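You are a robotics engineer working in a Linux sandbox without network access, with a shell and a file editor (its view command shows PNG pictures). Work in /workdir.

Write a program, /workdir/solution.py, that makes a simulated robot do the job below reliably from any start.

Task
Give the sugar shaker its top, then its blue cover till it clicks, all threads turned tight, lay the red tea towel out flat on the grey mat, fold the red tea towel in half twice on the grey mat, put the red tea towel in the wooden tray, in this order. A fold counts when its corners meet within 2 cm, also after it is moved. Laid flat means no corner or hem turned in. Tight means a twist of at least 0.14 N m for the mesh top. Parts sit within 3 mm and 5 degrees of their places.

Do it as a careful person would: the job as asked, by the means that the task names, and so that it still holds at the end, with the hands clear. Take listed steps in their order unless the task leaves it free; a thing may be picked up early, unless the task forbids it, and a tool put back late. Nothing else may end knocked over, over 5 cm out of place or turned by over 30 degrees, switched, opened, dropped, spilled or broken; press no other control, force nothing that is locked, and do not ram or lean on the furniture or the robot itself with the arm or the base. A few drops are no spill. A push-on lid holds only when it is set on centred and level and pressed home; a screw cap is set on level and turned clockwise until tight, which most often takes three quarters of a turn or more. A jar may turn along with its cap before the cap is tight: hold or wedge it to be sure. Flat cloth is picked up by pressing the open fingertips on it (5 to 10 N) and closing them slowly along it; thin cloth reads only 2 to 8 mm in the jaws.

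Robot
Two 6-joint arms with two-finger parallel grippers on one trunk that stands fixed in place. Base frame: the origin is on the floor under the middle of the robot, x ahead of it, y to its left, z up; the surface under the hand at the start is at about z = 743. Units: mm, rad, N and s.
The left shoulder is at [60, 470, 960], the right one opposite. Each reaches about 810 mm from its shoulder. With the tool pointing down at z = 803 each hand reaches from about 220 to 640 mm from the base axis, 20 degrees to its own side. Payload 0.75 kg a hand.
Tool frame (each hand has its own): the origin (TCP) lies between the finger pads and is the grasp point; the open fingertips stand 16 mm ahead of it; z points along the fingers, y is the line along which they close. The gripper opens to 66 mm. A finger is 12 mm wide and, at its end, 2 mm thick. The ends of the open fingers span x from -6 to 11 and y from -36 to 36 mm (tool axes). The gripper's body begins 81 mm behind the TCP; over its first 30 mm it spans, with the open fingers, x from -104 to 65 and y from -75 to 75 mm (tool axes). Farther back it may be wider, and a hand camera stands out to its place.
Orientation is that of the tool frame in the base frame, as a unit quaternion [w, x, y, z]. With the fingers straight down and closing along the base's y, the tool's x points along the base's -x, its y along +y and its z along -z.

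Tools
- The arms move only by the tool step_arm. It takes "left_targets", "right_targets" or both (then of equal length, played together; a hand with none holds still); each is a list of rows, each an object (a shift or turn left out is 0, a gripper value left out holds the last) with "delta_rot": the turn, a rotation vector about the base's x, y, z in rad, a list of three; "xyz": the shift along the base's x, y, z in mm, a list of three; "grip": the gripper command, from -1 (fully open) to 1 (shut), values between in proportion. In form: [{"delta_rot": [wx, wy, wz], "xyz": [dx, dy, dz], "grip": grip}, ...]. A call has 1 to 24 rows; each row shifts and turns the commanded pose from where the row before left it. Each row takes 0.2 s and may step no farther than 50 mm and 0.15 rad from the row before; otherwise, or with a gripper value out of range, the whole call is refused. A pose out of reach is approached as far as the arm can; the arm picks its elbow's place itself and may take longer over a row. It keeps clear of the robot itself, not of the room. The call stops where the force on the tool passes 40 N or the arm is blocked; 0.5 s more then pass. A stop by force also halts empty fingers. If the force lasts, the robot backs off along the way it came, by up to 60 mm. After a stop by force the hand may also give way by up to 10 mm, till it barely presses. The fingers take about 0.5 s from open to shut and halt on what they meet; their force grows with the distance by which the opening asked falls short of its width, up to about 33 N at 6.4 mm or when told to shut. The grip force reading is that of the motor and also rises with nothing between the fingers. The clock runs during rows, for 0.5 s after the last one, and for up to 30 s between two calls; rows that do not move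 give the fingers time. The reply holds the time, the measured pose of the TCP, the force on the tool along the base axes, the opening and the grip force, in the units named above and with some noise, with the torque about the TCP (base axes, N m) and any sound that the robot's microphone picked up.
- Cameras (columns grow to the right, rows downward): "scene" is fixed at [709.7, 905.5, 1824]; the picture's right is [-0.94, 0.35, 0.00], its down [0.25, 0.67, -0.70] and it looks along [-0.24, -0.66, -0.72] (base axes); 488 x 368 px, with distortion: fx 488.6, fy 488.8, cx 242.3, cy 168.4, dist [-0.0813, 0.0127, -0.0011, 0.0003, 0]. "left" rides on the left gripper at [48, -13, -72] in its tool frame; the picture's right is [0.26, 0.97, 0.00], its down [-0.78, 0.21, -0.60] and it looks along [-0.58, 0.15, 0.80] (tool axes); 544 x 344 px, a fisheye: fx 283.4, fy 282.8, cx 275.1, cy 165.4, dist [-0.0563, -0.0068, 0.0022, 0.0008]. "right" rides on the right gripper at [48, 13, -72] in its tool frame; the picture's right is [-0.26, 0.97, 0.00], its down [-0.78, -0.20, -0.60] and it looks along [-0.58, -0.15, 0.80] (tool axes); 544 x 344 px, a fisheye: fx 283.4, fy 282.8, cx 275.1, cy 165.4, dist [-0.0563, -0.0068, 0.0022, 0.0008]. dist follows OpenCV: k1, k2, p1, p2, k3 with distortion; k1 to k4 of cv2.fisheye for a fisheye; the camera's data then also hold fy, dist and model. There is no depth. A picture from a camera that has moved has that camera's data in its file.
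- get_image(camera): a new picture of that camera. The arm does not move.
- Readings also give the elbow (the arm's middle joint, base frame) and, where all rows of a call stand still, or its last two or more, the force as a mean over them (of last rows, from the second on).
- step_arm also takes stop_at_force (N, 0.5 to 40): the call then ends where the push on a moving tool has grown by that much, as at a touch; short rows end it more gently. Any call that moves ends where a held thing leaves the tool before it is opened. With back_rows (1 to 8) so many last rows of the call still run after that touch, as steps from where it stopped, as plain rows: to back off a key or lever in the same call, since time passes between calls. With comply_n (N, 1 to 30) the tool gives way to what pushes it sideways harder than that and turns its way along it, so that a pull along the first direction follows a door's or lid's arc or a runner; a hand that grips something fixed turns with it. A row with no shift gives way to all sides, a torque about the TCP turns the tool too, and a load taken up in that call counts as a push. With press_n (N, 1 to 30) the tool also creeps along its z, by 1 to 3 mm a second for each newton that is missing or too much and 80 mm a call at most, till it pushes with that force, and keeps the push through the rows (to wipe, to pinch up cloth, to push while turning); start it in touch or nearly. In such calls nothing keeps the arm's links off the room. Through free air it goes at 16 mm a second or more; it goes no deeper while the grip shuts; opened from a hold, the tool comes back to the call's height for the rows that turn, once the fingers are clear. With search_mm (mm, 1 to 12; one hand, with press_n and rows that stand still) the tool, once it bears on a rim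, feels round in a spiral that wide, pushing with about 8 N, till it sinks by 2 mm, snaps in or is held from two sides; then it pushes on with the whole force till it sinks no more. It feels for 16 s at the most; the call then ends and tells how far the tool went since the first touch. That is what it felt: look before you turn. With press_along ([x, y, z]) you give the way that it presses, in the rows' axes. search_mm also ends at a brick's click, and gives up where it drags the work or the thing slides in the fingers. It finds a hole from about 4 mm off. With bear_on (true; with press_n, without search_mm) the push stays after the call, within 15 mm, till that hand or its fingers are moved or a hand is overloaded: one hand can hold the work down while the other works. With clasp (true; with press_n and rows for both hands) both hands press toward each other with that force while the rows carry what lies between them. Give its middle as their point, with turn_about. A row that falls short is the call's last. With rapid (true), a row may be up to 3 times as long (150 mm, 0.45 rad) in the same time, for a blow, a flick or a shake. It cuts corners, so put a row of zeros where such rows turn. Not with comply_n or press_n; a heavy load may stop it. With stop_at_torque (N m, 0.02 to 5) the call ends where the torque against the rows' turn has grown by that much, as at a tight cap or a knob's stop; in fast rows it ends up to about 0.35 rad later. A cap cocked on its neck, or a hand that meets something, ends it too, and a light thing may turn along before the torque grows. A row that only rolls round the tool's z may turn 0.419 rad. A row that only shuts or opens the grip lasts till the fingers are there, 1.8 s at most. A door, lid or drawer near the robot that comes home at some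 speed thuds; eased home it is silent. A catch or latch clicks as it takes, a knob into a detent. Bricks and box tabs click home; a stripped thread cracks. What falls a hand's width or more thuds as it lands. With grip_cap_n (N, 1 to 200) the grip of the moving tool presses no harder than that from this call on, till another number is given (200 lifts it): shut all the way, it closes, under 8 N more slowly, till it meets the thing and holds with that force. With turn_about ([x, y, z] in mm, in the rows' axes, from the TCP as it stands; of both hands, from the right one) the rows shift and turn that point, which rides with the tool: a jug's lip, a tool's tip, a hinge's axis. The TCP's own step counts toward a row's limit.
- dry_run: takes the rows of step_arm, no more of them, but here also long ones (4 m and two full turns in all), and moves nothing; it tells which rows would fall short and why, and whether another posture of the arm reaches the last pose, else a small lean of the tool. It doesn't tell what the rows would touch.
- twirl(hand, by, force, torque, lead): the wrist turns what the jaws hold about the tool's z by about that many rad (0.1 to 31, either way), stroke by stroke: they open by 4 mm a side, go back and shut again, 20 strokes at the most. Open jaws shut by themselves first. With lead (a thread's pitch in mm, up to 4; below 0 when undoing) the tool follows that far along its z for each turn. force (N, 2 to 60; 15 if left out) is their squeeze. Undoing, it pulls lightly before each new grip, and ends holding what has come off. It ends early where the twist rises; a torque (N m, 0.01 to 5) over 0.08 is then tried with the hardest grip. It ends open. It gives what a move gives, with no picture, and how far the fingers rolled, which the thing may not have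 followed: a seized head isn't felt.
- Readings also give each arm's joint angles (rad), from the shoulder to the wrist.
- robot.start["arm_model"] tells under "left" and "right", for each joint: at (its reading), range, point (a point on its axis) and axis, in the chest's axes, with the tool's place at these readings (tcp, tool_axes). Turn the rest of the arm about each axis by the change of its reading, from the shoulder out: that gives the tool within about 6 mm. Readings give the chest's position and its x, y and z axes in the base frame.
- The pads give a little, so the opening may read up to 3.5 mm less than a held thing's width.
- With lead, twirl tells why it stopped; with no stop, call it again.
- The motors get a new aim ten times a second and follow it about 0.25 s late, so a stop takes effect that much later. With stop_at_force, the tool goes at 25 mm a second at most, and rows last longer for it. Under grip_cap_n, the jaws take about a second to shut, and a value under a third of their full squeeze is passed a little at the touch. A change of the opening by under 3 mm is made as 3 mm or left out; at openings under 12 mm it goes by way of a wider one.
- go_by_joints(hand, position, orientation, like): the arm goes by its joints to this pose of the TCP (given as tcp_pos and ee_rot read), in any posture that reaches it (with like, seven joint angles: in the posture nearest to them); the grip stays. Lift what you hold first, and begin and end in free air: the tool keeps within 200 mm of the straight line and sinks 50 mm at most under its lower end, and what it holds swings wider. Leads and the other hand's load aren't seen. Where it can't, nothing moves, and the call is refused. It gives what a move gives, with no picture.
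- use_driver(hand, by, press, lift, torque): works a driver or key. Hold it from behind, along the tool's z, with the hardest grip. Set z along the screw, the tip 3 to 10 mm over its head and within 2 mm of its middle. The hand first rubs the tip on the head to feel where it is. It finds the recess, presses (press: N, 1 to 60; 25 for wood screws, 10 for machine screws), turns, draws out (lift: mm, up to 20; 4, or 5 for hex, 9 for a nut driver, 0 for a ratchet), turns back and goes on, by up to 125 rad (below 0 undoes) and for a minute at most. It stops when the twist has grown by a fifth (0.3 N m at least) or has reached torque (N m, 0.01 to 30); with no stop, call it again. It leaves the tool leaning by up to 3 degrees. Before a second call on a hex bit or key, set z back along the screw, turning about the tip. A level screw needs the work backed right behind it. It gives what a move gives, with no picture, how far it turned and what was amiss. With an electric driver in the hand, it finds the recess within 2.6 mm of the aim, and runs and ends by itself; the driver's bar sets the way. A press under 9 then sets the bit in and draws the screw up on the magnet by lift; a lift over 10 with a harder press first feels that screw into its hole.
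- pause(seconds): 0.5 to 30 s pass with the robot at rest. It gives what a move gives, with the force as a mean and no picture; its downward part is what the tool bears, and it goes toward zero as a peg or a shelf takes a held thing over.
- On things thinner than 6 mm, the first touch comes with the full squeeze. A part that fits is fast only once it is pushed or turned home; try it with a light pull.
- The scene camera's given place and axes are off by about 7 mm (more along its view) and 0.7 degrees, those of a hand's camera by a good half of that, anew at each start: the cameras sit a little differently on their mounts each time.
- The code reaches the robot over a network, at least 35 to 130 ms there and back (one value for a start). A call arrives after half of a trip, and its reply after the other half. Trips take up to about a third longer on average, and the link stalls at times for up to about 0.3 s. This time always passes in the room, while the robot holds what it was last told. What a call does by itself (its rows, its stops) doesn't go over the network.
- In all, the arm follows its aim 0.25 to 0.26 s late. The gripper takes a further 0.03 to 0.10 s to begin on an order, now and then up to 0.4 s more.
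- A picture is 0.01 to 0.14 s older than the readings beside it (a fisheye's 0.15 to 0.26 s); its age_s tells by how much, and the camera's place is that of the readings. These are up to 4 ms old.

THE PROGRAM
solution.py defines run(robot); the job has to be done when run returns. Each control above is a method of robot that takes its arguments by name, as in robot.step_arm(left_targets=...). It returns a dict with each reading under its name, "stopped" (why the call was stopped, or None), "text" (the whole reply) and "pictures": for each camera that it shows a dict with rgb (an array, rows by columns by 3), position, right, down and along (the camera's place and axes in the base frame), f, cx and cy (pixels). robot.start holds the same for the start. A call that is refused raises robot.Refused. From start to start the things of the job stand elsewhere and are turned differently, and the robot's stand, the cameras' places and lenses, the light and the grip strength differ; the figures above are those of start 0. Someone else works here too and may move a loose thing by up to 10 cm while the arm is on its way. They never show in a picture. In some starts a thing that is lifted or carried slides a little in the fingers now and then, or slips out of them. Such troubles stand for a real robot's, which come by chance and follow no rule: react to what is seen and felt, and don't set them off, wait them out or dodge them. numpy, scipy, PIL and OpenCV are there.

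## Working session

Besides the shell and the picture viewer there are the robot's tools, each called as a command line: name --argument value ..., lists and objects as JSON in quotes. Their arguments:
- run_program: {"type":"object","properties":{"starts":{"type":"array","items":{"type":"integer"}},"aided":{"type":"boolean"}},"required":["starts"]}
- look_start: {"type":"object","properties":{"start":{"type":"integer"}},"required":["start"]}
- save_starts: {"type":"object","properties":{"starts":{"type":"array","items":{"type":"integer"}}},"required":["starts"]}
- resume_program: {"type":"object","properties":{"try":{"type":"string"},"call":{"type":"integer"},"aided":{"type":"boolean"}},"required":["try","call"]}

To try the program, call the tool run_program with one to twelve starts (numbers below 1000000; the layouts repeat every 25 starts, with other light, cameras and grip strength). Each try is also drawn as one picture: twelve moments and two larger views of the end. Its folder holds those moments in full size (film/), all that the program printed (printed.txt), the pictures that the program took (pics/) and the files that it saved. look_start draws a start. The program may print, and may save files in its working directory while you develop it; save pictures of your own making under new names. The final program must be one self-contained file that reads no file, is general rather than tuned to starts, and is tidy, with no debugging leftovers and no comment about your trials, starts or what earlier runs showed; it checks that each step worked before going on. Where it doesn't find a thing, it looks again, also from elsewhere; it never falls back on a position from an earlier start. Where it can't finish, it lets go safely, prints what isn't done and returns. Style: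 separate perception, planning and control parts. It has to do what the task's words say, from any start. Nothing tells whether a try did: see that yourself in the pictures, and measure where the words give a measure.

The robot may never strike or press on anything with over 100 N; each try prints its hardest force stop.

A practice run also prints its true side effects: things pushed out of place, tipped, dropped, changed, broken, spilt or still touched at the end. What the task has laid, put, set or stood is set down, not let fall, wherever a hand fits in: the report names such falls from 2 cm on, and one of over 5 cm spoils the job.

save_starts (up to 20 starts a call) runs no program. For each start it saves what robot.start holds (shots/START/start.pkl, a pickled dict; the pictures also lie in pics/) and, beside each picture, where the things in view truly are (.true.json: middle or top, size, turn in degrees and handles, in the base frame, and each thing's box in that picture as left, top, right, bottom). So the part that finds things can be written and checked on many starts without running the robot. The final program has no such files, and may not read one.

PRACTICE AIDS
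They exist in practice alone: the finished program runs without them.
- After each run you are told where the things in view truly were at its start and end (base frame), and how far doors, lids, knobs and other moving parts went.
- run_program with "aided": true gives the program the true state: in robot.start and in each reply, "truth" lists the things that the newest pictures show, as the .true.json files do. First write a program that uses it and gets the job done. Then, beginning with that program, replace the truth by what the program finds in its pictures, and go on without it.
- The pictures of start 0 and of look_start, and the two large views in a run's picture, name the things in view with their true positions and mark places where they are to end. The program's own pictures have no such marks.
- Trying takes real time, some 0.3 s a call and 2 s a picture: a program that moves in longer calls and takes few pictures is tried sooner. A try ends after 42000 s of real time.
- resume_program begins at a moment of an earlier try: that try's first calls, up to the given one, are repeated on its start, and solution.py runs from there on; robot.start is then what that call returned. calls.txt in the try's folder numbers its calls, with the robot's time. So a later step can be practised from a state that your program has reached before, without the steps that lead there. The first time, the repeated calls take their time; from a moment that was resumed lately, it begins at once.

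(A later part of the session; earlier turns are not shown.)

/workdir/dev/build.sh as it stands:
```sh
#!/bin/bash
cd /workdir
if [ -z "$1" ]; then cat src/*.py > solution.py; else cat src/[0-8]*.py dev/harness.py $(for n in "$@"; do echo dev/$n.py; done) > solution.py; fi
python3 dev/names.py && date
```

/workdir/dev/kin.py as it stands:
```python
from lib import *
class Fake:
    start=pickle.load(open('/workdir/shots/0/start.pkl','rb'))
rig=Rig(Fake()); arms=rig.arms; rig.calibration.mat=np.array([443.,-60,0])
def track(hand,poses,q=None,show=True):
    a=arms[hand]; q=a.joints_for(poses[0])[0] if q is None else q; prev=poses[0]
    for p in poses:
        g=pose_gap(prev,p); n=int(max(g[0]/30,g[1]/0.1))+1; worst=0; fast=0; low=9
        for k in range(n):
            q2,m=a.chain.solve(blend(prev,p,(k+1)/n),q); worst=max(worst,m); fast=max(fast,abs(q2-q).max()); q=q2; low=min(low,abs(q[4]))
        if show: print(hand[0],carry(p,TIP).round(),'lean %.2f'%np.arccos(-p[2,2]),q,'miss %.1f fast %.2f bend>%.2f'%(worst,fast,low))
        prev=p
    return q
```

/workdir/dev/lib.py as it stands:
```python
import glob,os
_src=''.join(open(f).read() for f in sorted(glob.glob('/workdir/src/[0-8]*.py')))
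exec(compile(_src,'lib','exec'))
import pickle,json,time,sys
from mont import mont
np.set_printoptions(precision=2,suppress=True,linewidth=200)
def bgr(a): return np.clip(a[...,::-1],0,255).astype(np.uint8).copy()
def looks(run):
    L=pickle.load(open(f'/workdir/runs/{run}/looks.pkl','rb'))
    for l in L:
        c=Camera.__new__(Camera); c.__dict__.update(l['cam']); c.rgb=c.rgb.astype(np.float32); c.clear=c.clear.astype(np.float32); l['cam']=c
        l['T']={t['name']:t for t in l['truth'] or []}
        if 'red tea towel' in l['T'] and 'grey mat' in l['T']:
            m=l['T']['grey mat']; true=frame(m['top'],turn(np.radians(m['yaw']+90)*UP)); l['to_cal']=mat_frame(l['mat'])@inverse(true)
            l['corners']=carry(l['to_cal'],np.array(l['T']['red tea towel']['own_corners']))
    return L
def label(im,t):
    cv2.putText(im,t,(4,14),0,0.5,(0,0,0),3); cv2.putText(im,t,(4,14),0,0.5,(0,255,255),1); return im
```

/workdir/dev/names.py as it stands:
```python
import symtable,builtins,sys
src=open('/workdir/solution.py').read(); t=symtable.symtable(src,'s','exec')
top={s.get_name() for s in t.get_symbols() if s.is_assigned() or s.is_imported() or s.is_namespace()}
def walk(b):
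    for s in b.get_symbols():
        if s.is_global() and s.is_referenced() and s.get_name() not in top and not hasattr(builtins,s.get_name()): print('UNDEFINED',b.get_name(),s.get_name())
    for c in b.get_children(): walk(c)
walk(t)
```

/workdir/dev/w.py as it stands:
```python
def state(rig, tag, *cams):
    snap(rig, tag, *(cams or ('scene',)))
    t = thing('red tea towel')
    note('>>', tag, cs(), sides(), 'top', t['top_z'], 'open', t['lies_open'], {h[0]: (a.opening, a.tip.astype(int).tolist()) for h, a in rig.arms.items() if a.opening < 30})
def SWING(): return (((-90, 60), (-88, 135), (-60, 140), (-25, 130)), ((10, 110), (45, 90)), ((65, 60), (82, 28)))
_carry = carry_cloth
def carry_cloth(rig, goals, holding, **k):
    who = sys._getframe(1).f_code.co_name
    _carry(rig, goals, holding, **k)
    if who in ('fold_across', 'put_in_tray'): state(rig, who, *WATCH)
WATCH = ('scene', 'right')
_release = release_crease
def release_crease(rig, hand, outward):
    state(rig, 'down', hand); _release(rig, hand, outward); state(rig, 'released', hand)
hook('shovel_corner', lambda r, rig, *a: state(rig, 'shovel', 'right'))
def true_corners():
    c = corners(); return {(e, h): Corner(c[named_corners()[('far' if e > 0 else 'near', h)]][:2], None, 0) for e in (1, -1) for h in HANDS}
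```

```bash
cd /workdir && cat src/70_spread.py; cat dev/harness.py dev/hooks.py dev/x8.py; cat dev/g.sh dev/b.sh
```

```text
# ======================================================================================
# Planning: spreading the towel
# ======================================================================================

HANG_POINT = np.array([390.0, 0.0, 1310.0])
CATCH_Z = 860.0
FIRST_DROP = 330.0
LONGEST_DROP = 475.0
CATCH_INSET = 20.0
CORNER_OPENING = 44.0
BEFORE_TABLE = -205.0
MAT_MARGIN = 12.0

# A hold on a corner: the angle from the tool's azimuth to the corner's bisector, how far inside the long and the short
# hem it is, and whether the cloth is pinched up into a ridge.
Hold = collections.namedtuple("Hold", "angle inset ridged")
CAUGHT = Hold(0.0, np.array([13.0, 20.0]), False)


def side_by_side(x, y, z, span, lean):
    return {hand: facing(hand, [x, y + SIDE[hand] * span / 2, z], lean) for hand in HANDS}


def hanging(hand, inward, roll, place=HANG_POINT, lean=1.4):
    """A hand that holds the towel up, rolled so that a corner caught from below hangs out of it unbent."""
    return tip_pose(place, tool_pose(np.zeros(3), -SIDE[hand] * inward, lean, -SIDE[hand] * roll))


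def half_hanging(arm, roll, goal):
    """The pose half way between holding the towel from above and hanging it up, half way to the goal."""
    return hanging(arm.hand, 0.8, roll / 2, (arm.tip + goal) / 2, 0.9)


def catch_lowest_corner(rig, holder, roll, drop):
    """Takes the hanging towel's lowest corner edge-on with the free hand; gives its distance from the grip."""
    catcher, grip = other(holder), HANG_POINT.copy()

    def turns(share):
        return np.radians(10 + 85 * share), np.radians(80 + 40 * share)

    def towel_frame(share):
        return frame(grip, turn(-SIDE[holder] * turns(share)[0] * UP))

    def holder_pose(share):
        return hanging(holder, turns(share)[0], roll * (2 + share) / 3, grip)

    def catching(share, tip, setback):
        pose = facing(catcher, carry(towel_frame(share), tip) + CATCH_INSET * UP, 1.3, turns(share)[1])
        return shifted(pose, -setback * unit(at_height(pose[:3, 2], 0)))

    def watching(share, tip, swing, distance):
        pose = facing(catcher, np.zeros(3), 0.95, turns(share)[1] + swing)
        eye = carry(towel_frame(share), tip) + 50 * UP - distance * unit(at_height(pose[:3, 2], 0))
        return shifted(pose, eye - carry(pose, rig.calibration.seats[catcher][:3, 3]))

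    def sightings(tip, stations, distance):
        """Looks from stations (share of the turn, swing round the tip); gives the tip and the sheet's heading."""
        eyes, guesses, widths = [], [], []
        for share, swing in stations:
            for further in (0.0, 50.0):
                aim = at_height(np.clip(tip, -70, 70), np.clip(tip[2] - further, -LONGEST_DROP - 15, -200))
                carry_cloth(rig, {holder: holder_pose(share), catcher: watching(share, aim, swing, distance + further)},
                            [holder], rest=6)
                camera, to_towel = rig.look(catcher, hide_arms=False), inverse(towel_frame(share))
                found = lowest_tip(camera, at_height(carry(towel_frame(share), aim), grip[2]))
                if found is not None:
                    eyes.append(carry(to_towel, camera.position))
                    guesses.append(carry(to_towel, found[0]))
                    widths.append(found[1] / length(found[0] - camera.position))
                    tip = meeting_point(eyes, guesses)
                    break
        if len(eyes) < 2 or length(tip[:2]) > 200 or not 150 < -tip[2] < LONGEST_DROP + 50:
            raise Failure("the hanging towel's lowest corner was not seen")
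        return tip, sheet_heading([heading(tip - eye) for eye in eyes], np.array(widths) * length(tip - np.array(eyes)))

    rig.hold_still([catcher], [OPEN])
    tip, sheet = sightings(-drop * UP, [(share, 0.0) for share in (0.9, 0.5, 0.1)], 270.0)
    share = min(np.linspace(0, 1, 21), key=lambda share: abs(np.sin(SIDE[holder] * sum(turns(share)) - sheet)))
    grip[2] = np.clip(CATCH_Z - tip[2], grip[2] - 100, grip[2])
    while share > 0.5 and not rig.arms[catcher].reaches(watching(share, tip, 0.0, 230.0)):
        share -= 0.05
    swing = 0.38 if share < 0.42 and rig.arms[catcher].reaches(watching(share, tip, 0.38, 250.0)) else -0.38
    for _ in range(3):
        carry_cloth(rig, {holder: holder_pose(share), catcher: watching(share, tip, swing, 250.0)}, [holder], rest=4)
        tip = sightings(tip, [(share, swing), (share, 0.0)], 230.0)[0]
        rig.move({catcher: catching(share, tip, 110.0)})
        rig.settle({catcher: [catching(share, tip, 70.0), catching(share, tip, -18.0)]}, tolerance=4.0, speed=120.0)
        rig.hold_still([catcher], [SHUT])
        if holds_cloth(rig.arms[catcher]):
            rig.arms[catcher].hold = CAUGHT
            return length(tip)
        rig.hold_still([catcher], [OPEN])
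        rig.move({catcher: catching(share, tip, 110.0)})
    raise Failure("the hanging towel's lowest corner was missed")


def bring_level(rig, holder, roll, span):
    """Brings both hands, each with its corner, to the same height."""
    catcher, level = other(holder), side_by_side(HANG_POINT[0], 0.0, 1100.0, 0.75 * span, 0.3)
    carry_cloth(rig, through({holder: half_hanging(rig.arms[holder], roll, level[holder][:3, 3]),
                              catcher: blend(rig.arms[catcher].pose, level[catcher], 0.5)}, level), HANDS)


def hand_over(rig, holder, roll):
    """Leaves the towel to the other hand, which hangs it up."""
    taker, aside = other(holder), facing(holder, [HANG_POINT[0], SIDE[holder] * 300, 1080], 0.6)
    rig.hold_still([holder], [OPEN])
    carry_cloth(rig, {holder: aside}, [taker])
    carry_cloth(rig, {taker: [half_hanging(rig.arms[taker], roll, HANG_POINT), hanging(taker, 1.5, roll)]}, [taker])


def holding_corner(arm, tip, inward):
    """The pose in which a held corner points along a level direction into the towel."""
    return arm.leaned(tip, tool_pose(np.zeros(3), heading(inward) - arm.hold.angle))


def pinch_corners(rig, end, corners):
    """Pinches corners of the far (end 1) or near (-1) long hem along that hem, while the inner fingers stay put."""
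    poses, shifts = {}, {}
    for hand, corner in corners.items():
        hem, side = (level_direction(heading(corner.inward) + sign * end * SIDE[hand] * np.pi / 4) for sign in (1, -1))
        poses[hand] = pinch_pose(rig.arms[hand], corner.tip + (9 * side + (5 + CORNER_OPENING / 2) * hem)[:2], heading(hem))
        shifts[hand] = CORNER_OPENING / 2 * hem
    pinch(rig, poses, CORNER_OPENING, shifts=shifts)
    for hand, corner in corners.items():
        azimuth = heading(poses[hand][:3, 1]) - np.pi / 2
        rig.arms[hand].hold = Hold(heading(corner.inward) - azimuth, np.array([11.0, CORNER_OPENING + 5]), True)


def take_corner(rig, hand, corner):
    """Pinches a corner of the far hem after a close look at it."""
    for tries_left in (2, 1, 0):
        corner = ClothMap(look_down(rig, {hand: corner.tip + 30 * corner.inward}, 200.0)).corner(corner.tip, corner.inward)
        try:
            return pinch_corners(rig, 1, {hand: corner})
        except Failure:
            if not tries_left:
                raise
            let_go(rig, [hand], CORNER_OPENING)


def lift_heap(rig, place):
    """Picks the towel up by its middle and hangs it from one hand; gives that hand."""
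    hand = nearest_hand(rig, place)
    arm = rig.arms[hand]
    retire(rig, [other(hand)])
    heap = ClothMap([look_down(rig, {hand: place}, 320.0, swing, ahead)[0] for swing, ahead in ((-0.4, 0.1), (0.4, 0.4))],
                    MAT_Z + 10)
    if heap.area < 5000:
        raise Failure("the towel is not where it was seen")
    pinch(rig, {hand: pinch_inside(heap, arm, 44.0)}, 44.0)
    carry_cloth(rig, {hand: [lifted(rig, [hand], 130.0)[hand],
                             facing(hand, at_height((arm.tip + HANG_POINT) / 2, 1150.0), 1.0, 1.2),
                             hanging(hand, 1.5, 0.0)]}, [hand])
    return hand


def lay_diagonal(rig, span):
    """Draws the towel by its taut diagonal onto the mat, so that both free corners show; the hands keep hold."""
    x, y = rig.calibration.mat[0] - MAT_SIZE[0] / 2 + MAT_MARGIN, max(rig.calibration.mat[1], 0.0)

    def station(x, height):
        return {hand: holding_corner(arm, [x, y + SIDE[hand] * (span - 4) / 2, MAT_Z + height], [0, -SIDE[hand]])
                for hand, arm in rig.arms.items()}

    carry_cloth(rig, through(station(450.0, 320.0), station(600.0, 275.0)), HANDS, rest=2)
    carry_cloth(rig, through(station(570.0, 235.0), station(x + 60, 40.0), station(x, 14.0)), HANDS, speed=140.0, rest=2)


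def flaps(camera, grips):
    """Of a towel doubled between two grips: the free end of each hand's long hem, and how surely its flap is on top."""
    long, short = TOWEL_SIZE[::-1] ** 2 / length(TOWEL_SIZE)
    ends, scores = {}, dict.fromkeys(HANDS, 0.0)
    for hand in HANDS:
        along = unit(grips[other(hand)] - grips[hand])
        across = SIDE[hand] * np.array([-along[1], along[0]])
        held = grips[hand] - CATCH_INSET * along
        try:
            ends[hand] = ClothMap([camera]).corner(held + long * along + 0.92 * np.sqrt(long * short) * across,
                                                   -across - 0.2 * along, 90.0)
        except Failure:
            continue
        hem = ends[hand].tip - held
        scores[hand] = stripes_along(camera, held + 0.28 * hem, held + 0.68 * hem, -SIDE[hand] * unit([-hem[1], hem[0]]))
    return ends, scores


def take_upper_flap(rig, favoured):
    """Moves one hand from the laid diagonal to the free corner on top; gives the other hand and whether it worked."""
    grips = {hand: arm.tip[:2] for hand, arm in rig.arms.items()}
    scores = flaps(rig.look("scene"), grips)[1]
    keeper = max(HANDS, key=lambda hand: scores[hand] + 0.1 * (hand == favoured))
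    free = other(keeper)
    let_go(rig, [free], 44.0)
    ends, scores = flaps(look_down(rig, {free: (grips[free] + grips[keeper]) / 2 + [110.0, 0.0]}, 300.0)[0], grips)
    if keeper not in ends or scores[keeper] < scores[free]:
        return keeper, False
    take_corner(rig, free, ends[keeper])
    return keeper, True


def take_long_hem(rig, holder):
    """Changes hands at the hanging towel's lowest corner till a diagonal is held, and from it gets a long hem."""
    roll, drop, favoured = 0.0, FIRST_DROP, None
    for count in range(6):
        span = catch_lowest_corner(rig, holder, roll, drop)
        bring_level(rig, holder, roll, span)
        holder = other(holder)
        if count and span > TOWEL_SIZE[1] + 30:
            lay_diagonal(rig, min(span, LONGEST_DROP) - CATCH_INSET)
            holder, taken = take_upper_flap(rig, favoured)
            if taken:
                return
            favoured = other(holder)
            carry_cloth(rig, lifted(rig, [holder], 200.0), [holder])
        roll, drop = 3.0, LONGEST_DROP
        hand_over(rig, other(holder), roll)
    raise Failure("no long hem of the towel was caught")


def towel_place(rig):
    """The frame of the spread towel's middle: on the mat, as near to the robot's middle as its margin lets it."""
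    slack, mat = (MAT_SIZE - TOWEL_SIZE) / 2 - MAT_MARGIN, mat_frame(rig.calibration.mat)
    return mat @ frame([-slack[0], np.clip(-mat[1, 3], -slack[1], slack[1]), 0.0])


def lay_by_hem(rig, end):
    """Hangs the towel up by the held hem and draws it out flat: by the far hem over the table's edge, or by the near one."""
    place, finish = towel_place(rig), end * TOWEL_SIZE[0] / 2

    def station(x, height):
        return {hand: holding_corner(arm, carry(place, [x - end * arm.hold.inset[0],
                                                        SIDE[hand] * (TOWEL_SIZE[1] / 2 - arm.hold.inset[1]), height]),
                                     [-end, -SIDE[hand]])
                for hand, arm in rig.arms.items()}

    carry_cloth(rig, through(lifted(rig, HANDS, 70.0), station(-20.0, 230.0), station(-20.0, 310.0)), HANDS)
    if end > 0:
        route = [(BEFORE_TABLE + 12, 300.0), (BEFORE_TABLE + 12, 70.0), (BEFORE_TABLE + 120, 50.0)]
    else:
        route = [(140.0, 290.0), (120.0, 255.0)]
    carry_cloth(rig, through(*[station(*point) for point in route + [(finish - 30 * end, 35.0), (finish, 12.0)]]), HANDS,
                speed=140.0)
    rig.settle(station(finish, 4.0), tolerance=3.0, speed=60.0)
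    slide_fingers(rig, {hand: arm.hold.ridged * SIDE[hand] * CORNER_OPENING / 2 * place[:3, 1] for hand, arm in rig.arms.items()},
                  4.0, CORNER_OPENING + 4, 2.0, 8)
    rig.move(lifted(rig, HANDS, 80.0), speed=120.0)


def find_towel(rig):
    """Where the towel lies, roughly: by the scene camera, or else by the hands' cameras."""
    retire(rig, HANDS)
    for y in (None, 420.0, 200.0):
        cameras = ([rig.look("scene")] if y is None else
                   look_down(rig, {hand: np.array([470.0, SIDE[hand] * y]) for hand in HANDS}, 380.0))
        try:
            cloth = ClothMap(cameras, MAT_Z + 15)
        except Failure:
            continue
        if cloth.area > 8000:
            return cloth.centre
    raise Failure("the red towel was not found")


def survey(rig, place, *stations):
    """Maps the towel from above; each station gives a point of the place's frame for each hand that looks."""
    rise(rig, list(stations[0]), 860.0)
    return ClothMap([camera for station in stations for camera in
                     look_down(rig, {hand: carry(place, [*point, 0.0]) for hand, point in station.items()}, 230.0)])


def lies_flat(rig, cloth, corners):
    """Whether the towel fills its whole rectangle, and that on the mat."""
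    place, misses = fit_rectangle(corners, TOWEL_SIZE)
    tips = carry(inverse(mat_frame(rig.calibration.mat)), [at_height(corner.tip, MAT_Z) for corner in corners.values()])
    return max(misses.values()) < 8.5 and cloth.dent(place, TOWEL_SIZE) < 11.5 and np.all(np.abs(tips[:, :2]) < MAT_SIZE / 2 + 5)


def hem_flaws(corners):
    """For both long hems: how much is missing of their length and of their corners."""
    return {end: abs(size - TOWEL_SIZE[1]) + max(corners[end, hand].bluntness for hand in HANDS)
            for end, size in zip((1, -1), side_lengths(corners)[1])}


def spread_towel(rig):
    """Lays the towel out on the mat, again and again by its better hem, till it is flat; gives its corners."""
    take_long_hem(rig, lift_heap(rig, find_towel(rig)))
    end = 1
    for tries_left in range(6, -1, -1):
        lay_by_hem(rig, end)
        cloth = survey(rig, towel_place(rig), *({hand: (x, SIDE[hand] * y) for hand in HANDS} for x, y in ((115, 185), (-125, 165))))
        corners = cloth.corners()
        if lies_flat(rig, cloth, corners):
            return corners
        flaws = hem_flaws(corners)
        end = end if flaws[end] + 8 < flaws[-end] else -end
        if not tries_left or flaws[end] > 45:
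            raise Failure("the towel did not come to lie flat")
        pinch_corners(rig, end, {hand: corners[end, hand] for hand in HANDS})


def put_towel_down(rig):
    """Lays the towel on the mat if a hand holds it up, lets go and takes the hands away."""
    idle, arm = sorted(rig.arms.values(), key=lambda arm: (holds_cloth(arm), arm.tip[2]))
    hand, place = arm.hand, towel_place(rig)
    rig.hold_still([idle.hand], [OPEN])
    retire(rig, [idle.hand])
    if holds_cloth(arm) and arm.tip[2] > MAT_Z + 30:
        rise(rig, [hand], 1100.0)
        rig.roll(hand, -arm.joints[5])
        route = [at_height(place[:3, 3] * [0.9, 0, 0], 1100.0), carry(place, [0.0, SIDE[hand] * 160, 15.0])]
        rig.move({hand: [arm.leaned(point, upright(arm, point)) for point in route]}, speed=170.0)
    rig.hold_still([hand], [OPEN])
    retire(rig, HANDS)

# ---------------------------------------------------------------- development harness
import pickle, time, traceback, os, sys
np.set_printoptions(precision=1, suppress=True, linewidth=200)
LOOKS = []
LOGF = open('log.txt', 'w')
STATE = {'truth': None, 'calls': 0, 't': 0.0}
def print(*a): note('>> PRINT', *a)
def note(*a):
    LOGF.write(' '.join(map(str, (f"[{STATE['calls']} {STATE['t']:.0f}s]", *a))) + '\n'); LOGF.flush()
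def thing(name):
    return [t for t in STATE['truth'] if t['name'] == name][0]
def brief():
    out = []
    for t in STATE['truth'] or []:
        if t['name'] == 'red tea towel':
            out.append(f"towel own {np.array(t['own_corners']).astype(int).tolist()} top {t['top_z']} open {t['lies_open']}")
        elif t['name'] in ('shaker can', 'mesh top', 'blue cover'):
            out.append(f"{t['name'].split()[1]} {np.array(t['centre']).astype(int).tolist()} y{t['yaw']:.0f} t{t['tilt']}")
    return ' | '.join(out)
class Spy:
    def __init__(self, robot):
        self._r = robot; self.start = robot.start; self.Refused = robot.Refused
        STATE['truth'] = robot.start.get('truth')
    def __getattr__(self, name):
        f = getattr(self._r, name)
        def call(**kw):
            t0 = time.time()
            r = f(**kw)
            STATE['calls'] += 1; STATE['t'] = r.get('time_s', STATE['t'])
            if r.get('truth'):
                old = {t['name']: t for t in STATE['truth'] or []}; old.update({t['name']: t for t in r['truth']}); STATE['truth'] = list(old.values())
            if name != 'get_image':
                extra = [l for l in r['text'].split('\n') if not l.startswith(('time_s', 'left_', 'right_', 'chest', 'left joints', 'right joints'))]
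                opts = {k: v for k, v in kw.items() if not k.endswith('targets')}
                hands = [h for h in HANDS if h + '_targets' in kw or kw.get('hand') == h or name == 'pause']
                note('   .', name, opts or '', [len(kw[k]) for k in kw if k.endswith('targets')], f'{time.time()-t0:.1f}s', *[f"{h[0]} p{r[h+'_tcp_pos']} F{r[h+'_wrist_force']} M{r[h+'_moment']} w{r[h+'_grip_width']} g{r[h+'_grasp_force']}" for h in hands if h+'_tcp_pos' in r], *extra, r['stopped'] and 'STOP:' + r['stopped'] or '')
            return r
        return call
def caller():
    f = sys._getframe(2)
    while f.f_code.co_name.startswith('<') or f.f_code.co_name in ('look_down', 'g'): f = f.f_back
    return f.f_code.co_name
_look = Rig.look
def _logged_look(self, name, **kw):
    c = _look(self, name, **kw)
    d = copy.copy(c).__dict__.copy(); d['rgb'] = c.rgb.astype(np.uint8); d['clear'] = c.clear > 0.5
    LOOKS.append(dict(name=name, cam=d, truth=STATE['truth'], call=STATE['calls'], tag=STATE.get('tag') or caller(), mat=self.calibration.mat.copy(),
                      poses={h: a.pose for h, a in self.arms.items()}, opening={h: a.opening for h, a in self.arms.items()}))
    note('look', len(LOOKS) - 1, name, LOOKS[-1]['tag'], brief())
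    return c
Rig.look = _logged_look
def snap(rig, tag, *names):
    STATE['tag'] = tag
    out = [rig.look(n) for n in names]
    STATE['tag'] = ''
    return out
def save_cal(rig):
    c = rig.calibration
    pickle.dump(dict(start={k: v for k, v in rig.robot.start.items() if k != 'pictures'} | {'pictures': {k: dict(v) for k, v in rig.robot.start['pictures'].items()}},
                     offsets=c.offsets, mounts=c.mounts, mat=c.mat), open('cal.pkl', 'wb'))
    note('cal', c.mat, c.offsets['left'] * 1000, c.offsets['right'] * 1000, c.mounts['left'][:3], c.mounts['right'][:3])
def resumed(robot, folder):
    d = pickle.load(open(f'/workdir/runs/{folder}/cal.pkl', 'rb'))
    robot.start = d['start']; rig = Rig(robot); c = rig.calibration
    c.offsets, c.mounts, c.mat = d['offsets'], d['mounts'], d['mat']
    rig.pause()
    for a in rig.arms.values():
        _, axes, points = a.chain.links(a.joints)
        a.lead = np.clip(-np.array([0.008, 0.0125, 0.009, 0, 0.02, 0]) * np.r_[np.cross(axes[:3], points[4] - points[:3]) @ a.force / 1000, axes[3:] @ a.moment], -0.025, 0.025)
    save_cal(rig)
    return rig
def run(robot):
    try:
        experiment(Spy(robot))
    except BaseException as e:
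        note(traceback.format_exc()); sys.stdout.write('EXC ' + repr(e)[:200] + '\n')
    finally:
        pickle.dump(LOOKS, open('looks.pkl', 'wb'))
def variant():
    import re
    return int(re.search(r'start(\d+)', os.getcwd()).group(1))
RIG = []
def to_cal(points):
    m = thing('grey mat'); true = frame(m['top'], turn(np.radians(m['yaw'] + 90) * UP))
    return carry(mat_frame(RIG[-1].calibration.mat) @ inverse(true), points)
_init = Rig.__init__
def _kept(self, robot): _init(self, robot); RIG.append(self)
Rig.__init__ = _kept
def corners():
    return to_cal(np.array(thing('red tea towel')['own_corners'], float))
def cs(): return corners().astype(int).tolist()
def hook(name, after=None):
    f = globals()[name]
    def g(*a, **k):
        try:
            r = f(*a, **k)
        except Failure as e:
            note('>> <', name, 'FAILED', e); raise
        note('>> <', name, after(r, *a) if after else '')
        return r
    globals()[name] = g
def grips(rig, look=True):
    if look and STATE['truth']: snap(rig, 'truth', 'scene')
    out = []
    for h, a in rig.arms.items():
        if a.opening < 30:
            d = length(corners() - a.tip) if STATE['truth'] else np.zeros(1)
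            out.append(f"{h[0]}:w{a.opening} tip{a.tip.astype(int)} c{d.argmin()}@{d.min():.0f}")
    return ' '.join(out)
def run_number():
    import re
    return int(re.search(r'/(\d+)_[^/]*$', os.getcwd()).group(1))
def tell(rig, tag, *cams):
    snap(rig, tag, *(cams or ('scene',)))
    t = thing('red tea towel')
    note('>>', tag, cs(), 'top', t['top_z'], 'open', t['lies_open'], grips(rig, False))
def named_corners():
    c = corners(); m = c.mean(0)
    return {(f, h): int(np.argmax((c - m)[:, 0] * (1 if f == 'far' else -1) + (c - m)[:, 1] * SIDE[h])) for f in ('far', 'near') for h in HANDS}
V = open('/workdir/dev/variant').read().split()
def spread4():
    c = corners(); return max(length(a - b) for a in c for b in c).round(1)
def pairs():
    c = corners(); return (c[0] - c[1]).round().tolist(), (c[3] - c[2]).round().tolist()
def sides():
    c = corners(); return length(c - np.roll(c, -1, 0)).round().astype(int).tolist()
def finger_pose(point, axes, opening):
    s = -np.sign(axes[2, 1]) or 1.0
    return frame(np.asarray(point, float) - axes[:3, :3] @ (TIP + [0, s * opening / 2, 0]), axes[:3, :3])
hook('pinch', lambda r, rig, poses, *a: f"aim {[carry(p, TIP).astype(int) for p in poses.values()]} lean {[round(float(np.arccos(-p[2,2])),2) for p in poses.values()]} {grips(rig)}")
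hook('catch_lowest_corner', lambda r, rig, *a: f"span {r:.0f} {grips(rig)}")
def RIDGE_HEIGHT(): return (8.0, 12.0)[variant() % 2]
def CREASE_TILT(): return (0.0, 0.15)[variant() // 2 % 2]
CREASE_OPENING = (52.0, 40.0)[variant() // 4 % 2]
def ctext(c): return [(k.tip.round().astype(int).tolist(), round(float(k.bluntness))) for k in c.values()]
def truth_line():
    t = thing('red tea towel'); return f"TRUE {cs()} {sides()} top {t['top_z']} open {t['lies_open']} spread {spread4()}"
_corners = ClothMap.corners
def _logged_corners(self):
    try: c = _corners(self)
    except Failure: note('>> SURVEY failed', truth_line()); raise
    place, misses = fit_rectangle(c, TOWEL_SIZE)
    extra = f"miss {max(misses.values()):.0f} dent {self.dent(place, TOWEL_SIZE):.0f}" if self.area > 80000 else ''
    note('>> SURVEY', extra, [round(float(k.bluntness)) for k in c.values()], [x.round().tolist() for x in side_lengths(c)], truth_line()); return c
ClothMap.corners = _logged_corners
hook('flaps', lambda r, cam, *a: f"{ {h: round(float(v), 2) for h, v in r[1].items()} }")
hook('lay_diagonal', lambda r, rig, *a: (snap(rig, 'diagonal', 'left', 'right'), '')[1])
hook('take_strip_middle', lambda r, rig, *a: (snap(rig, 'ridge', 'right'), grips(rig, False) + truth_line())[1])
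hook('take_crease', lambda r, rig, *a: (snap(rig, 'crease', 'right'), grips(rig, False) + truth_line())[1])
hook('put_towel_down')
_carry = carry_cloth
def carry_cloth(rig, goals, holding, **k):
    who = sys._getframe(1).f_code.co_name
    _carry(rig, goals, holding, **k)
    if who in ('fold_across', 'put_in_tray', 'lay_packet'):
        snap(rig, 'hang', 'scene'); note('>>   carried', grips(rig, False), truth_line())
_note = Rig.note
def _limited(self, reply):
    if STATE['t'] > LIMIT: raise KeyboardInterrupt('time')
    return _note(self, reply)
Rig.note = _limited
LIMIT = 480
def towel(rig):
    c = spread_towel(rig); note('>> FLAT')
    c = fold_lengthwise(rig, c); note('>> STRIP')
    c = fold_across(rig, c); note('>> PACKET')
    for k in range(3):
        c = put_in_tray(rig, c); note('>> TRAY')
def experiment(robot):
    rig = Rig(robot); calibrate(rig); save_cal(rig)
    persist(rig, lambda count: towel(rig), 5, put_towel_down)
#!/bin/bash
# g.sh run pattern
cd /workdir; grep -E "${2:->>|closed|capped|Error|STOP|reach|FAIL}" runs/$1/log.txt | sed 's/np.float64//g; s/array//g; s/\.0\b//g' | cut -c1-${3:-260}
#!/bin/bash
# brief log: b.sh run starts...
r=$1; shift
for s in "$@"; do echo "== $s"; /workdir/dev/g.sh ${r}_start$s '>>|STOP' 600 | grep -vE "note\(|lay_diagonal|flaps|put_towel_down|FAILED" | sed -E 's/>> //; s/< //; s/catch_lowest_corner/catch/; s/aim .*lean \[[^]]*\] //; s/tip\[[^]]*\] //g; s/TRUE \[\[.*\]\] \[/[/; s/step_arm .*STOP:stopped in row [0-9]+/STOP/; s/PRINT Setback: /!! /; s/, /,/g; s/^\[([0-9]+) [0-9]+s\]/\1/' | cut -c1-${W:-130}; done
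```

```bash
cd /workdir && sed -i 's/((10, 110), (45, 90)), ((65, 60), (82, 28)))/((10, 115), (45, 105)), ((65, 85), (82, 40)))/' dev/w.py dev/k14.py && cat dev/k4.py && cd dev && python3 k14.py
```

```text
from kin import *
import types
# offline dry run: perfect tracking, reports misses
def fake_move(self,goals,speed=200.,grip=None,rest=0,**o):
    for h,g in goals.items():
        a=self.arms[h]; P=[a.pose]+(g if isinstance(g,list) else [g]); q=a.joints; worst=0; low=9; fast=0
        for p0,p1 in zip(P,P[1:]):
            gp=pose_gap(p0,p1); n=int(max(gp[0]/30,gp[1]/0.1))+1
            for k in range(n):
                q2,m=a.chain.solve(blend(p0,p1,(k+1)/n),q); fast=max(fast,abs(q2-q).max()); q=q2; worst=max(worst,m); low=min(low,abs(q[4]))
        a.joints=q; a.reading=a.chain.pose(q)
        if worst>1 or fast>0.5 or VERB: print('  ',sys._getframe(2).f_code.co_name,sys._getframe(1).f_code.co_name,h[0],a.tip.round(),'lean %.2f'%np.arccos(-a.pose[2,2]),q,'miss %.0f fast %.2f bend %.2f'%(worst,fast,low))
    return {'stopped':None}
VERB=len(sys.argv)>1
Rig.move=fake_move; Rig.hold_still=lambda *a,**k:None; Rig.send=lambda *a,**k:None
import lib
lib.holds_cloth=lambda a:True
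lib.tauten=lambda rig:372.
def put(h,p): a=arms[h]; a.joints=a.joints_for(p)[0]; a.reading=a.chain.pose(a.joints)
if __name__=='__main__':
 for mat in ([443,-60,0],[443,40,0],[493,-110,0]):
  rig.calibration.mat=np.array(mat,float)
  for keeper in HANDS:
    print(mat,keeper)
    for h in HANDS: put(h,side_by_side(390,0,1100,440,0.3)[h]); arms[h].body_side=-1
    lay_diagonal(rig,450.)
    h=other(keeper); k=arms[keeper].tip; apex=k+[232-28,SIDE[h]*(339-25),0]
    inward=level_direction(-SIDE[h]*np.radians(169))
    rig.move(lifted(rig,[h],80)); rig.move({h:overlooking(rig,h,apex,200.)})
    p=pinch_pose(arms[h],apex,heading(inward)+np.pi/2); print('  pinch lean',np.arccos(-p[2,2])); rig.move({h:p}); arms[h].body_side=np.sign(p[:3,0]@inward)
    lay_by_hem(rig,1); print('  end leans',[np.arccos(-a.pose[2,2]) for a in arms.values()])
_g=lib.gripping
def gr(arm,tip,az,*a):
    try: return _g(arm,tip,az,*a)
    except Failure: print('  UNREACH',arm.hand,np.round(tip),round(az,2),a); return tip_pose(tip,tool_pose(np.zeros(3),az))
lib.gripping=gr
[443, -60, 0] 0.17
  close carry_cloth (np.float64(18.12893515914685), (np.int64(20), np.int64(20)), [425.0, -14.0, 848.0])
  close carry_cloth (np.float64(3.7313988362438977), (np.int64(20), np.int64(20)), [396.0, 24.0, 832.0])
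  close <lambda> (np.float64(11.661281189531664), (np.int64(15), np.int64(15)), [330.0, 75.0, 765.0])
  close fold_across (np.float64(14.943332336440875), (np.int64(15), np.int64(15)), [320.0, 79.0, 753.0])
  lean 0.6295360369408063 [366.    -8.51 743.  ]
[443, 40, 0] 0.17
  close carry_cloth (np.float64(18.129005563572306), (np.int64(20), np.int64(20)), [425.0, -14.0, 848.0])
  close carry_cloth (np.float64(3.7318963105680893), (np.int64(20), np.int64(20)), [396.0, 24.0, 832.0])
  close <lambda> (np.float64(11.661350212231213), (np.int64(15), np.int64(15)), [330.0, 75.0, 765.0])
  close fold_across (np.float64(14.943374142694523), (np.int64(15), np.int64(15)), [320.0, 79.0, 753.0])
  lean 0.6295360384088006 [366.   -8.5 743. ]
[493, -110, 0] 0.17
  close carry_cloth (np.float64(18.128881239992083), (np.int64(20), np.int64(20)), [475.0, -39.0, 848.0])
  close carry_cloth (np.float64(3.732599041539487), (np.int64(20), np.int64(20)), [446.0, -1.0, 832.0])
  close <lambda> (np.float64(11.661866703741282), (np.int64(15), np.int64(15)), [380.0, 50.0, 765.0])
  close fold_across (np.float64(14.942466401222518), (np.int64(15), np.int64(15)), [370.0, 54.0, 753.0])
  lean 0.6295420282807113 [416.  -33.5 743. ]
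```

```bash
cd /workdir && dev/build.sh hooks w y1
```

```text
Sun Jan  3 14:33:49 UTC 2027
```

resume_program --try "041_start11" --call 117 --aided true

```text
start 11: the program ran to its end; ended at 302 s after 88 calls; force stops 0; side effects: none; picture: runs/054_start11/film.png
truly, at the start (base frame, mm): shaker can middle [625.0, -351.0, 781.0], turned -95.0 degrees; mesh top middle [605.0, -514.0, 750.0], turned -123.0 degrees; blue cover middle [568.0, 251.0, 746.0], turned -97.0 degrees; red tea towel middle [428.0, 341.0, 762.0], its own corners [[390.0, 315.0, 742.0], [424.0, 227.0, 741.0], [496.0, 242.0, 770.0], [512.0, 443.0, 741.0]], 26% lying open; grey mat top [443.0, -60.0, 743.0], turned -90.0 degrees; linen tray top [408.0, -452.0, 745.0], turned -91.0 degrees; tea towel middle [68.0, 948.0, 913.0], its own corners [[-46.0, 781.0, 911.0], [-41.0, 783.0, 913.0], [-42.0, 790.0, 914.0], [-42.0, 794.0, 916.0]], 26% lying open; wooden tray middle [408.0, -452.0, 752.0], turned -91.0 degrees
truly, at the end (base frame, mm): shaker can middle [625.0, -351.0, 781.0], turned -95.0 degrees; mesh top middle [605.0, -514.0, 750.0], turned -123.0 degrees; blue cover middle [568.0, 251.0, 746.0], turned -97.0 degrees; red tea towel middle [425.0, -427.0, 750.0], its own corners [[369.0, -346.0, 775.0], [368.0, -346.0, 773.0], [356.0, -335.0, 781.0], [356.0, -330.0, 777.0]], 27% lying open; grey mat top [443.0, -60.0, 743.0], turned -90.0 degrees; linen tray top [408.0, -452.0, 745.0], turned -91.0 degrees; wooden tray middle [408.0, -452.0, 752.0], turned -91.0 degrees; tea towel middle [68.0, 948.0, 913.0], its own corners [[-46.0, 781.0, 911.0], [-41.0, 783.0, 913.0], [-42.0, 790.0, 914.0], [-42.0, 794.0, 916.0]], 26% lying open
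```

```bash
cd /workdir && ls runs | tail -2; dev/g.sh $(ls runs | tail -1) '>>|Error|STOP' 220; cat dev/sh2.py
```

```text
053_start11
054_start11
[2 185s] >> start [[287, -243, 746], [566, -247, 744], [574, 160, 744], [301, 167, 754]] [279, 408, 273, 411] top 754 open 0.99 {}
[12 212s] >> < pinch aim [([437, 150, 745]), ([ 427, -232,  745])] lean [0, 0.5] l:w2.4 tip[442 147 746] c3@117 r:w2.2 tip[ 431 -232  749] c1@121
[16 220s] >> down [[442, -319, 741], [447, -316, 744], [452, 95, 746], [451, 94, 744]] [7, 412, 2, 414] top 765 open 0.49 {'l': (2.4, [328, 81, 751]), 'r': (2.2, [323, -299, 751])}
[20 224s] >> released [[442, -319, 741], [447, -316, 744], [453, 95, 746], [451, 94, 744]] [7, 412, 3, 414] top 764 open 0.5 {'l': (14.3, [302, 81, 819]), 'r': (2.2, [323, -299, 751])}
[31 239s] >> fold_across [[393, -229, 753], [419, -221, 759], [456, 92, 745], [454, 92, 744]] [28, 317, 2, 328] top 879 open 0.34 {'l': (0, [426, 78, 750]), 'r': (2.4, [419, -174, 866])}
[35 243s] >> fold_across [[498, -65, 744], [489, -60, 744], [456, 92, 745], [454, 92, 744]] [10, 157, 2, 165] top 852 open 0.31 {'l': (0, [426, 78, 750]), 'r': (2.4, [430, -18, 840])}
[39 246s] >> fold_across [[475, 57, 744], [458, 51, 750], [456, 92, 746], [454, 92, 744]] [19, 41, 3, 41] top 798 open 0.27 {'l': (0, [426, 78, 750]), 'r': (2.4, [354, 67, 784])}
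[43 251s] >> down [[450, 86, 749], [438, 81, 748], [453, 97, 746], [453, 95, 744]] [13, 22, 3, 11] top 765 open 0.26 {'l': (0, [427, 167, 846]), 'r': (2.2, [328, 79, 751])}
[47 254s] >> released [[449, 86, 748], [437, 81, 748], [453, 97, 746], [452, 95, 744]] [13, 23, 3, 10] top 761 open 0.26 {'l': (0, [427, 167, 846]), 'r': (14.3, [304, 79, 819])}
[55 264s] >> packet [[449, 86, 748], [437, 81, 748], [453, 97, 746], [452, 95, 744]] [13, 23, 3, 10] top 761 open 0.26 {'l': (0, [339, 599, 1006])}
[68 282s] >> shovel [[447, 87, 749], [438, 83, 748], [453, 101, 746], [452, 99, 744]] [10, 24, 3, 14] top 762 open 0.26 {'l': (0, [339, 599, 1006]), 'r': (4.6, [343, -82, 746])}
[68 282s] >> < shovel_corner None
[72 287s] >> put_in_tray [[376, -216, 749], [371, -218, 748], [378, -194, 746], [378, -195, 744]] [5, 25, 2, 22] top 833 open 0.24 {'l': (0, [339, 599, 1006]), 'r': (4.4, [326, -391, 824])}
[76 292s] >> put_in_tray [[376, -337, 784], [375, -337, 781], [363, -319, 782], [364, -315, 774]] [3, 22, 9, 27] top 784 open 0.27 {'l': (0, [339, 599, 1006]), 'r': (3.7, [463, -516, 766])}
[78 293s] >> down [[372, -346, 775], [371, -346, 772], [359, -335, 781], [359, -330, 777]] [3, 19, 6, 21] top 781 open 0.27 {'l': (0, [339, 599, 1006]), 'r': (4, [479, -519, 753])}
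[82 297s] >> released [[372, -346, 775], [371, -346, 773], [359, -335, 781], [359, -330, 777]] [2, 18, 6, 21] top 781 open 0.27 {'l': (0, [339, 599, 1006]), 'r': (15.8, [497, -536, 821])}
[88 302s] >> tray [[372, -346, 775], [371, -346, 773], [359, -335, 781], [359, -330, 777]] [2, 18, 6, 21] top 781 open 0.27 {'l': (0, [339, 599, 1006])}
from lib import *
# sh2.py cols scale run:idx,idx ... 
ims=[]
for a in sys.argv[3:]:
    run,sel=a.split(':'); L=looks(run); idx=[]
    for t in sel.split(','):
        if t.lstrip('-').isdigit(): idx.append(int(t)%len(L))
        elif '..' in t: idx+=list(range(int(t.split('..')[0]),min(int(t.split('..')[1])+1,len(L))))
        else: idx+=[i for i,l in enumerate(L) if l['tag']==t]
    for i in idx:
        l=L[i]; im=bgr(l['cam'].rgb)
        if 'corners' in l:
            for k,u in enumerate(l['cam'].project(l['corners'])):
                if abs(u).max()<2000: cv2.circle(im,tuple(u.round().astype(int)),2,(0,255,0),-1); cv2.putText(im,str(k),tuple(u.round().astype(int)+3),0,0.4,(0,255,0),1)
        ims.append(label(im,f"{run[-7:]} {i} {l['name']} {l['tag']} {l['opening'].get(l['name'],'')}"))
mont(ims,'/workdir/view/a.png',int(sys.argv[1]),float(sys.argv[2]))
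```

```bash
cd /workdir/dev && python3 sh2.py 3 1.0 054_start11:fold_across,down,released,packet,tray && ls ../runs/054_start11 && grep -E "^\[(3[0-9]|4[0-7]) " ../runs/054_start11/log.txt | grep step_arm | cut -c1-220
```

```text
cal.pkl
calls.txt
film
film.png
log.txt
looks.pkl
pics
printed.txt
solution.py
[32 242s]    . step_arm  [10] 15.7s r p[413.0, -4.5, 858.5] F[-2.8, -6.2, 1.6] M[-0.13, 0.06, -0.15] w2.4 g26.9 
[36 245s]    . step_arm  [7] 9.8s r p[329.2, 76.1, 800.6] F[-1.0, 0.6, 1.6] M[-0.12, -0.01, -0.11] w2.4 g26.7 
[40 248s]    . step_arm  [7] 8.0s r p[300.8, 85.6, 765.8] F[-0.7, 0.5, 2.7] M[-0.14, -0.03, -0.09] w2.2 g26.5 
[41 250s]    . step_arm  [7] 7.1s l p[430.4, 176.7, 868.4] F[6.5, -2.2, -3.0] M[-0.01, -0.12, 0.14] w0.0 g25.8 
[44 252s]    . step_arm  [1] 2.8s r p[300.1, 84.9, 764.3] F[-1.3, -4.8, 3.4] M[0.17, 0.02, 0.1] w14.3 g0.2 
[45 253s]    . step_arm  [5] 4.7s r p[280.0, 84.2, 834.8] F[1.7, 6.5, -3.9] M[0.11, 0.04, 0.04] w14.3 g0.0 
```

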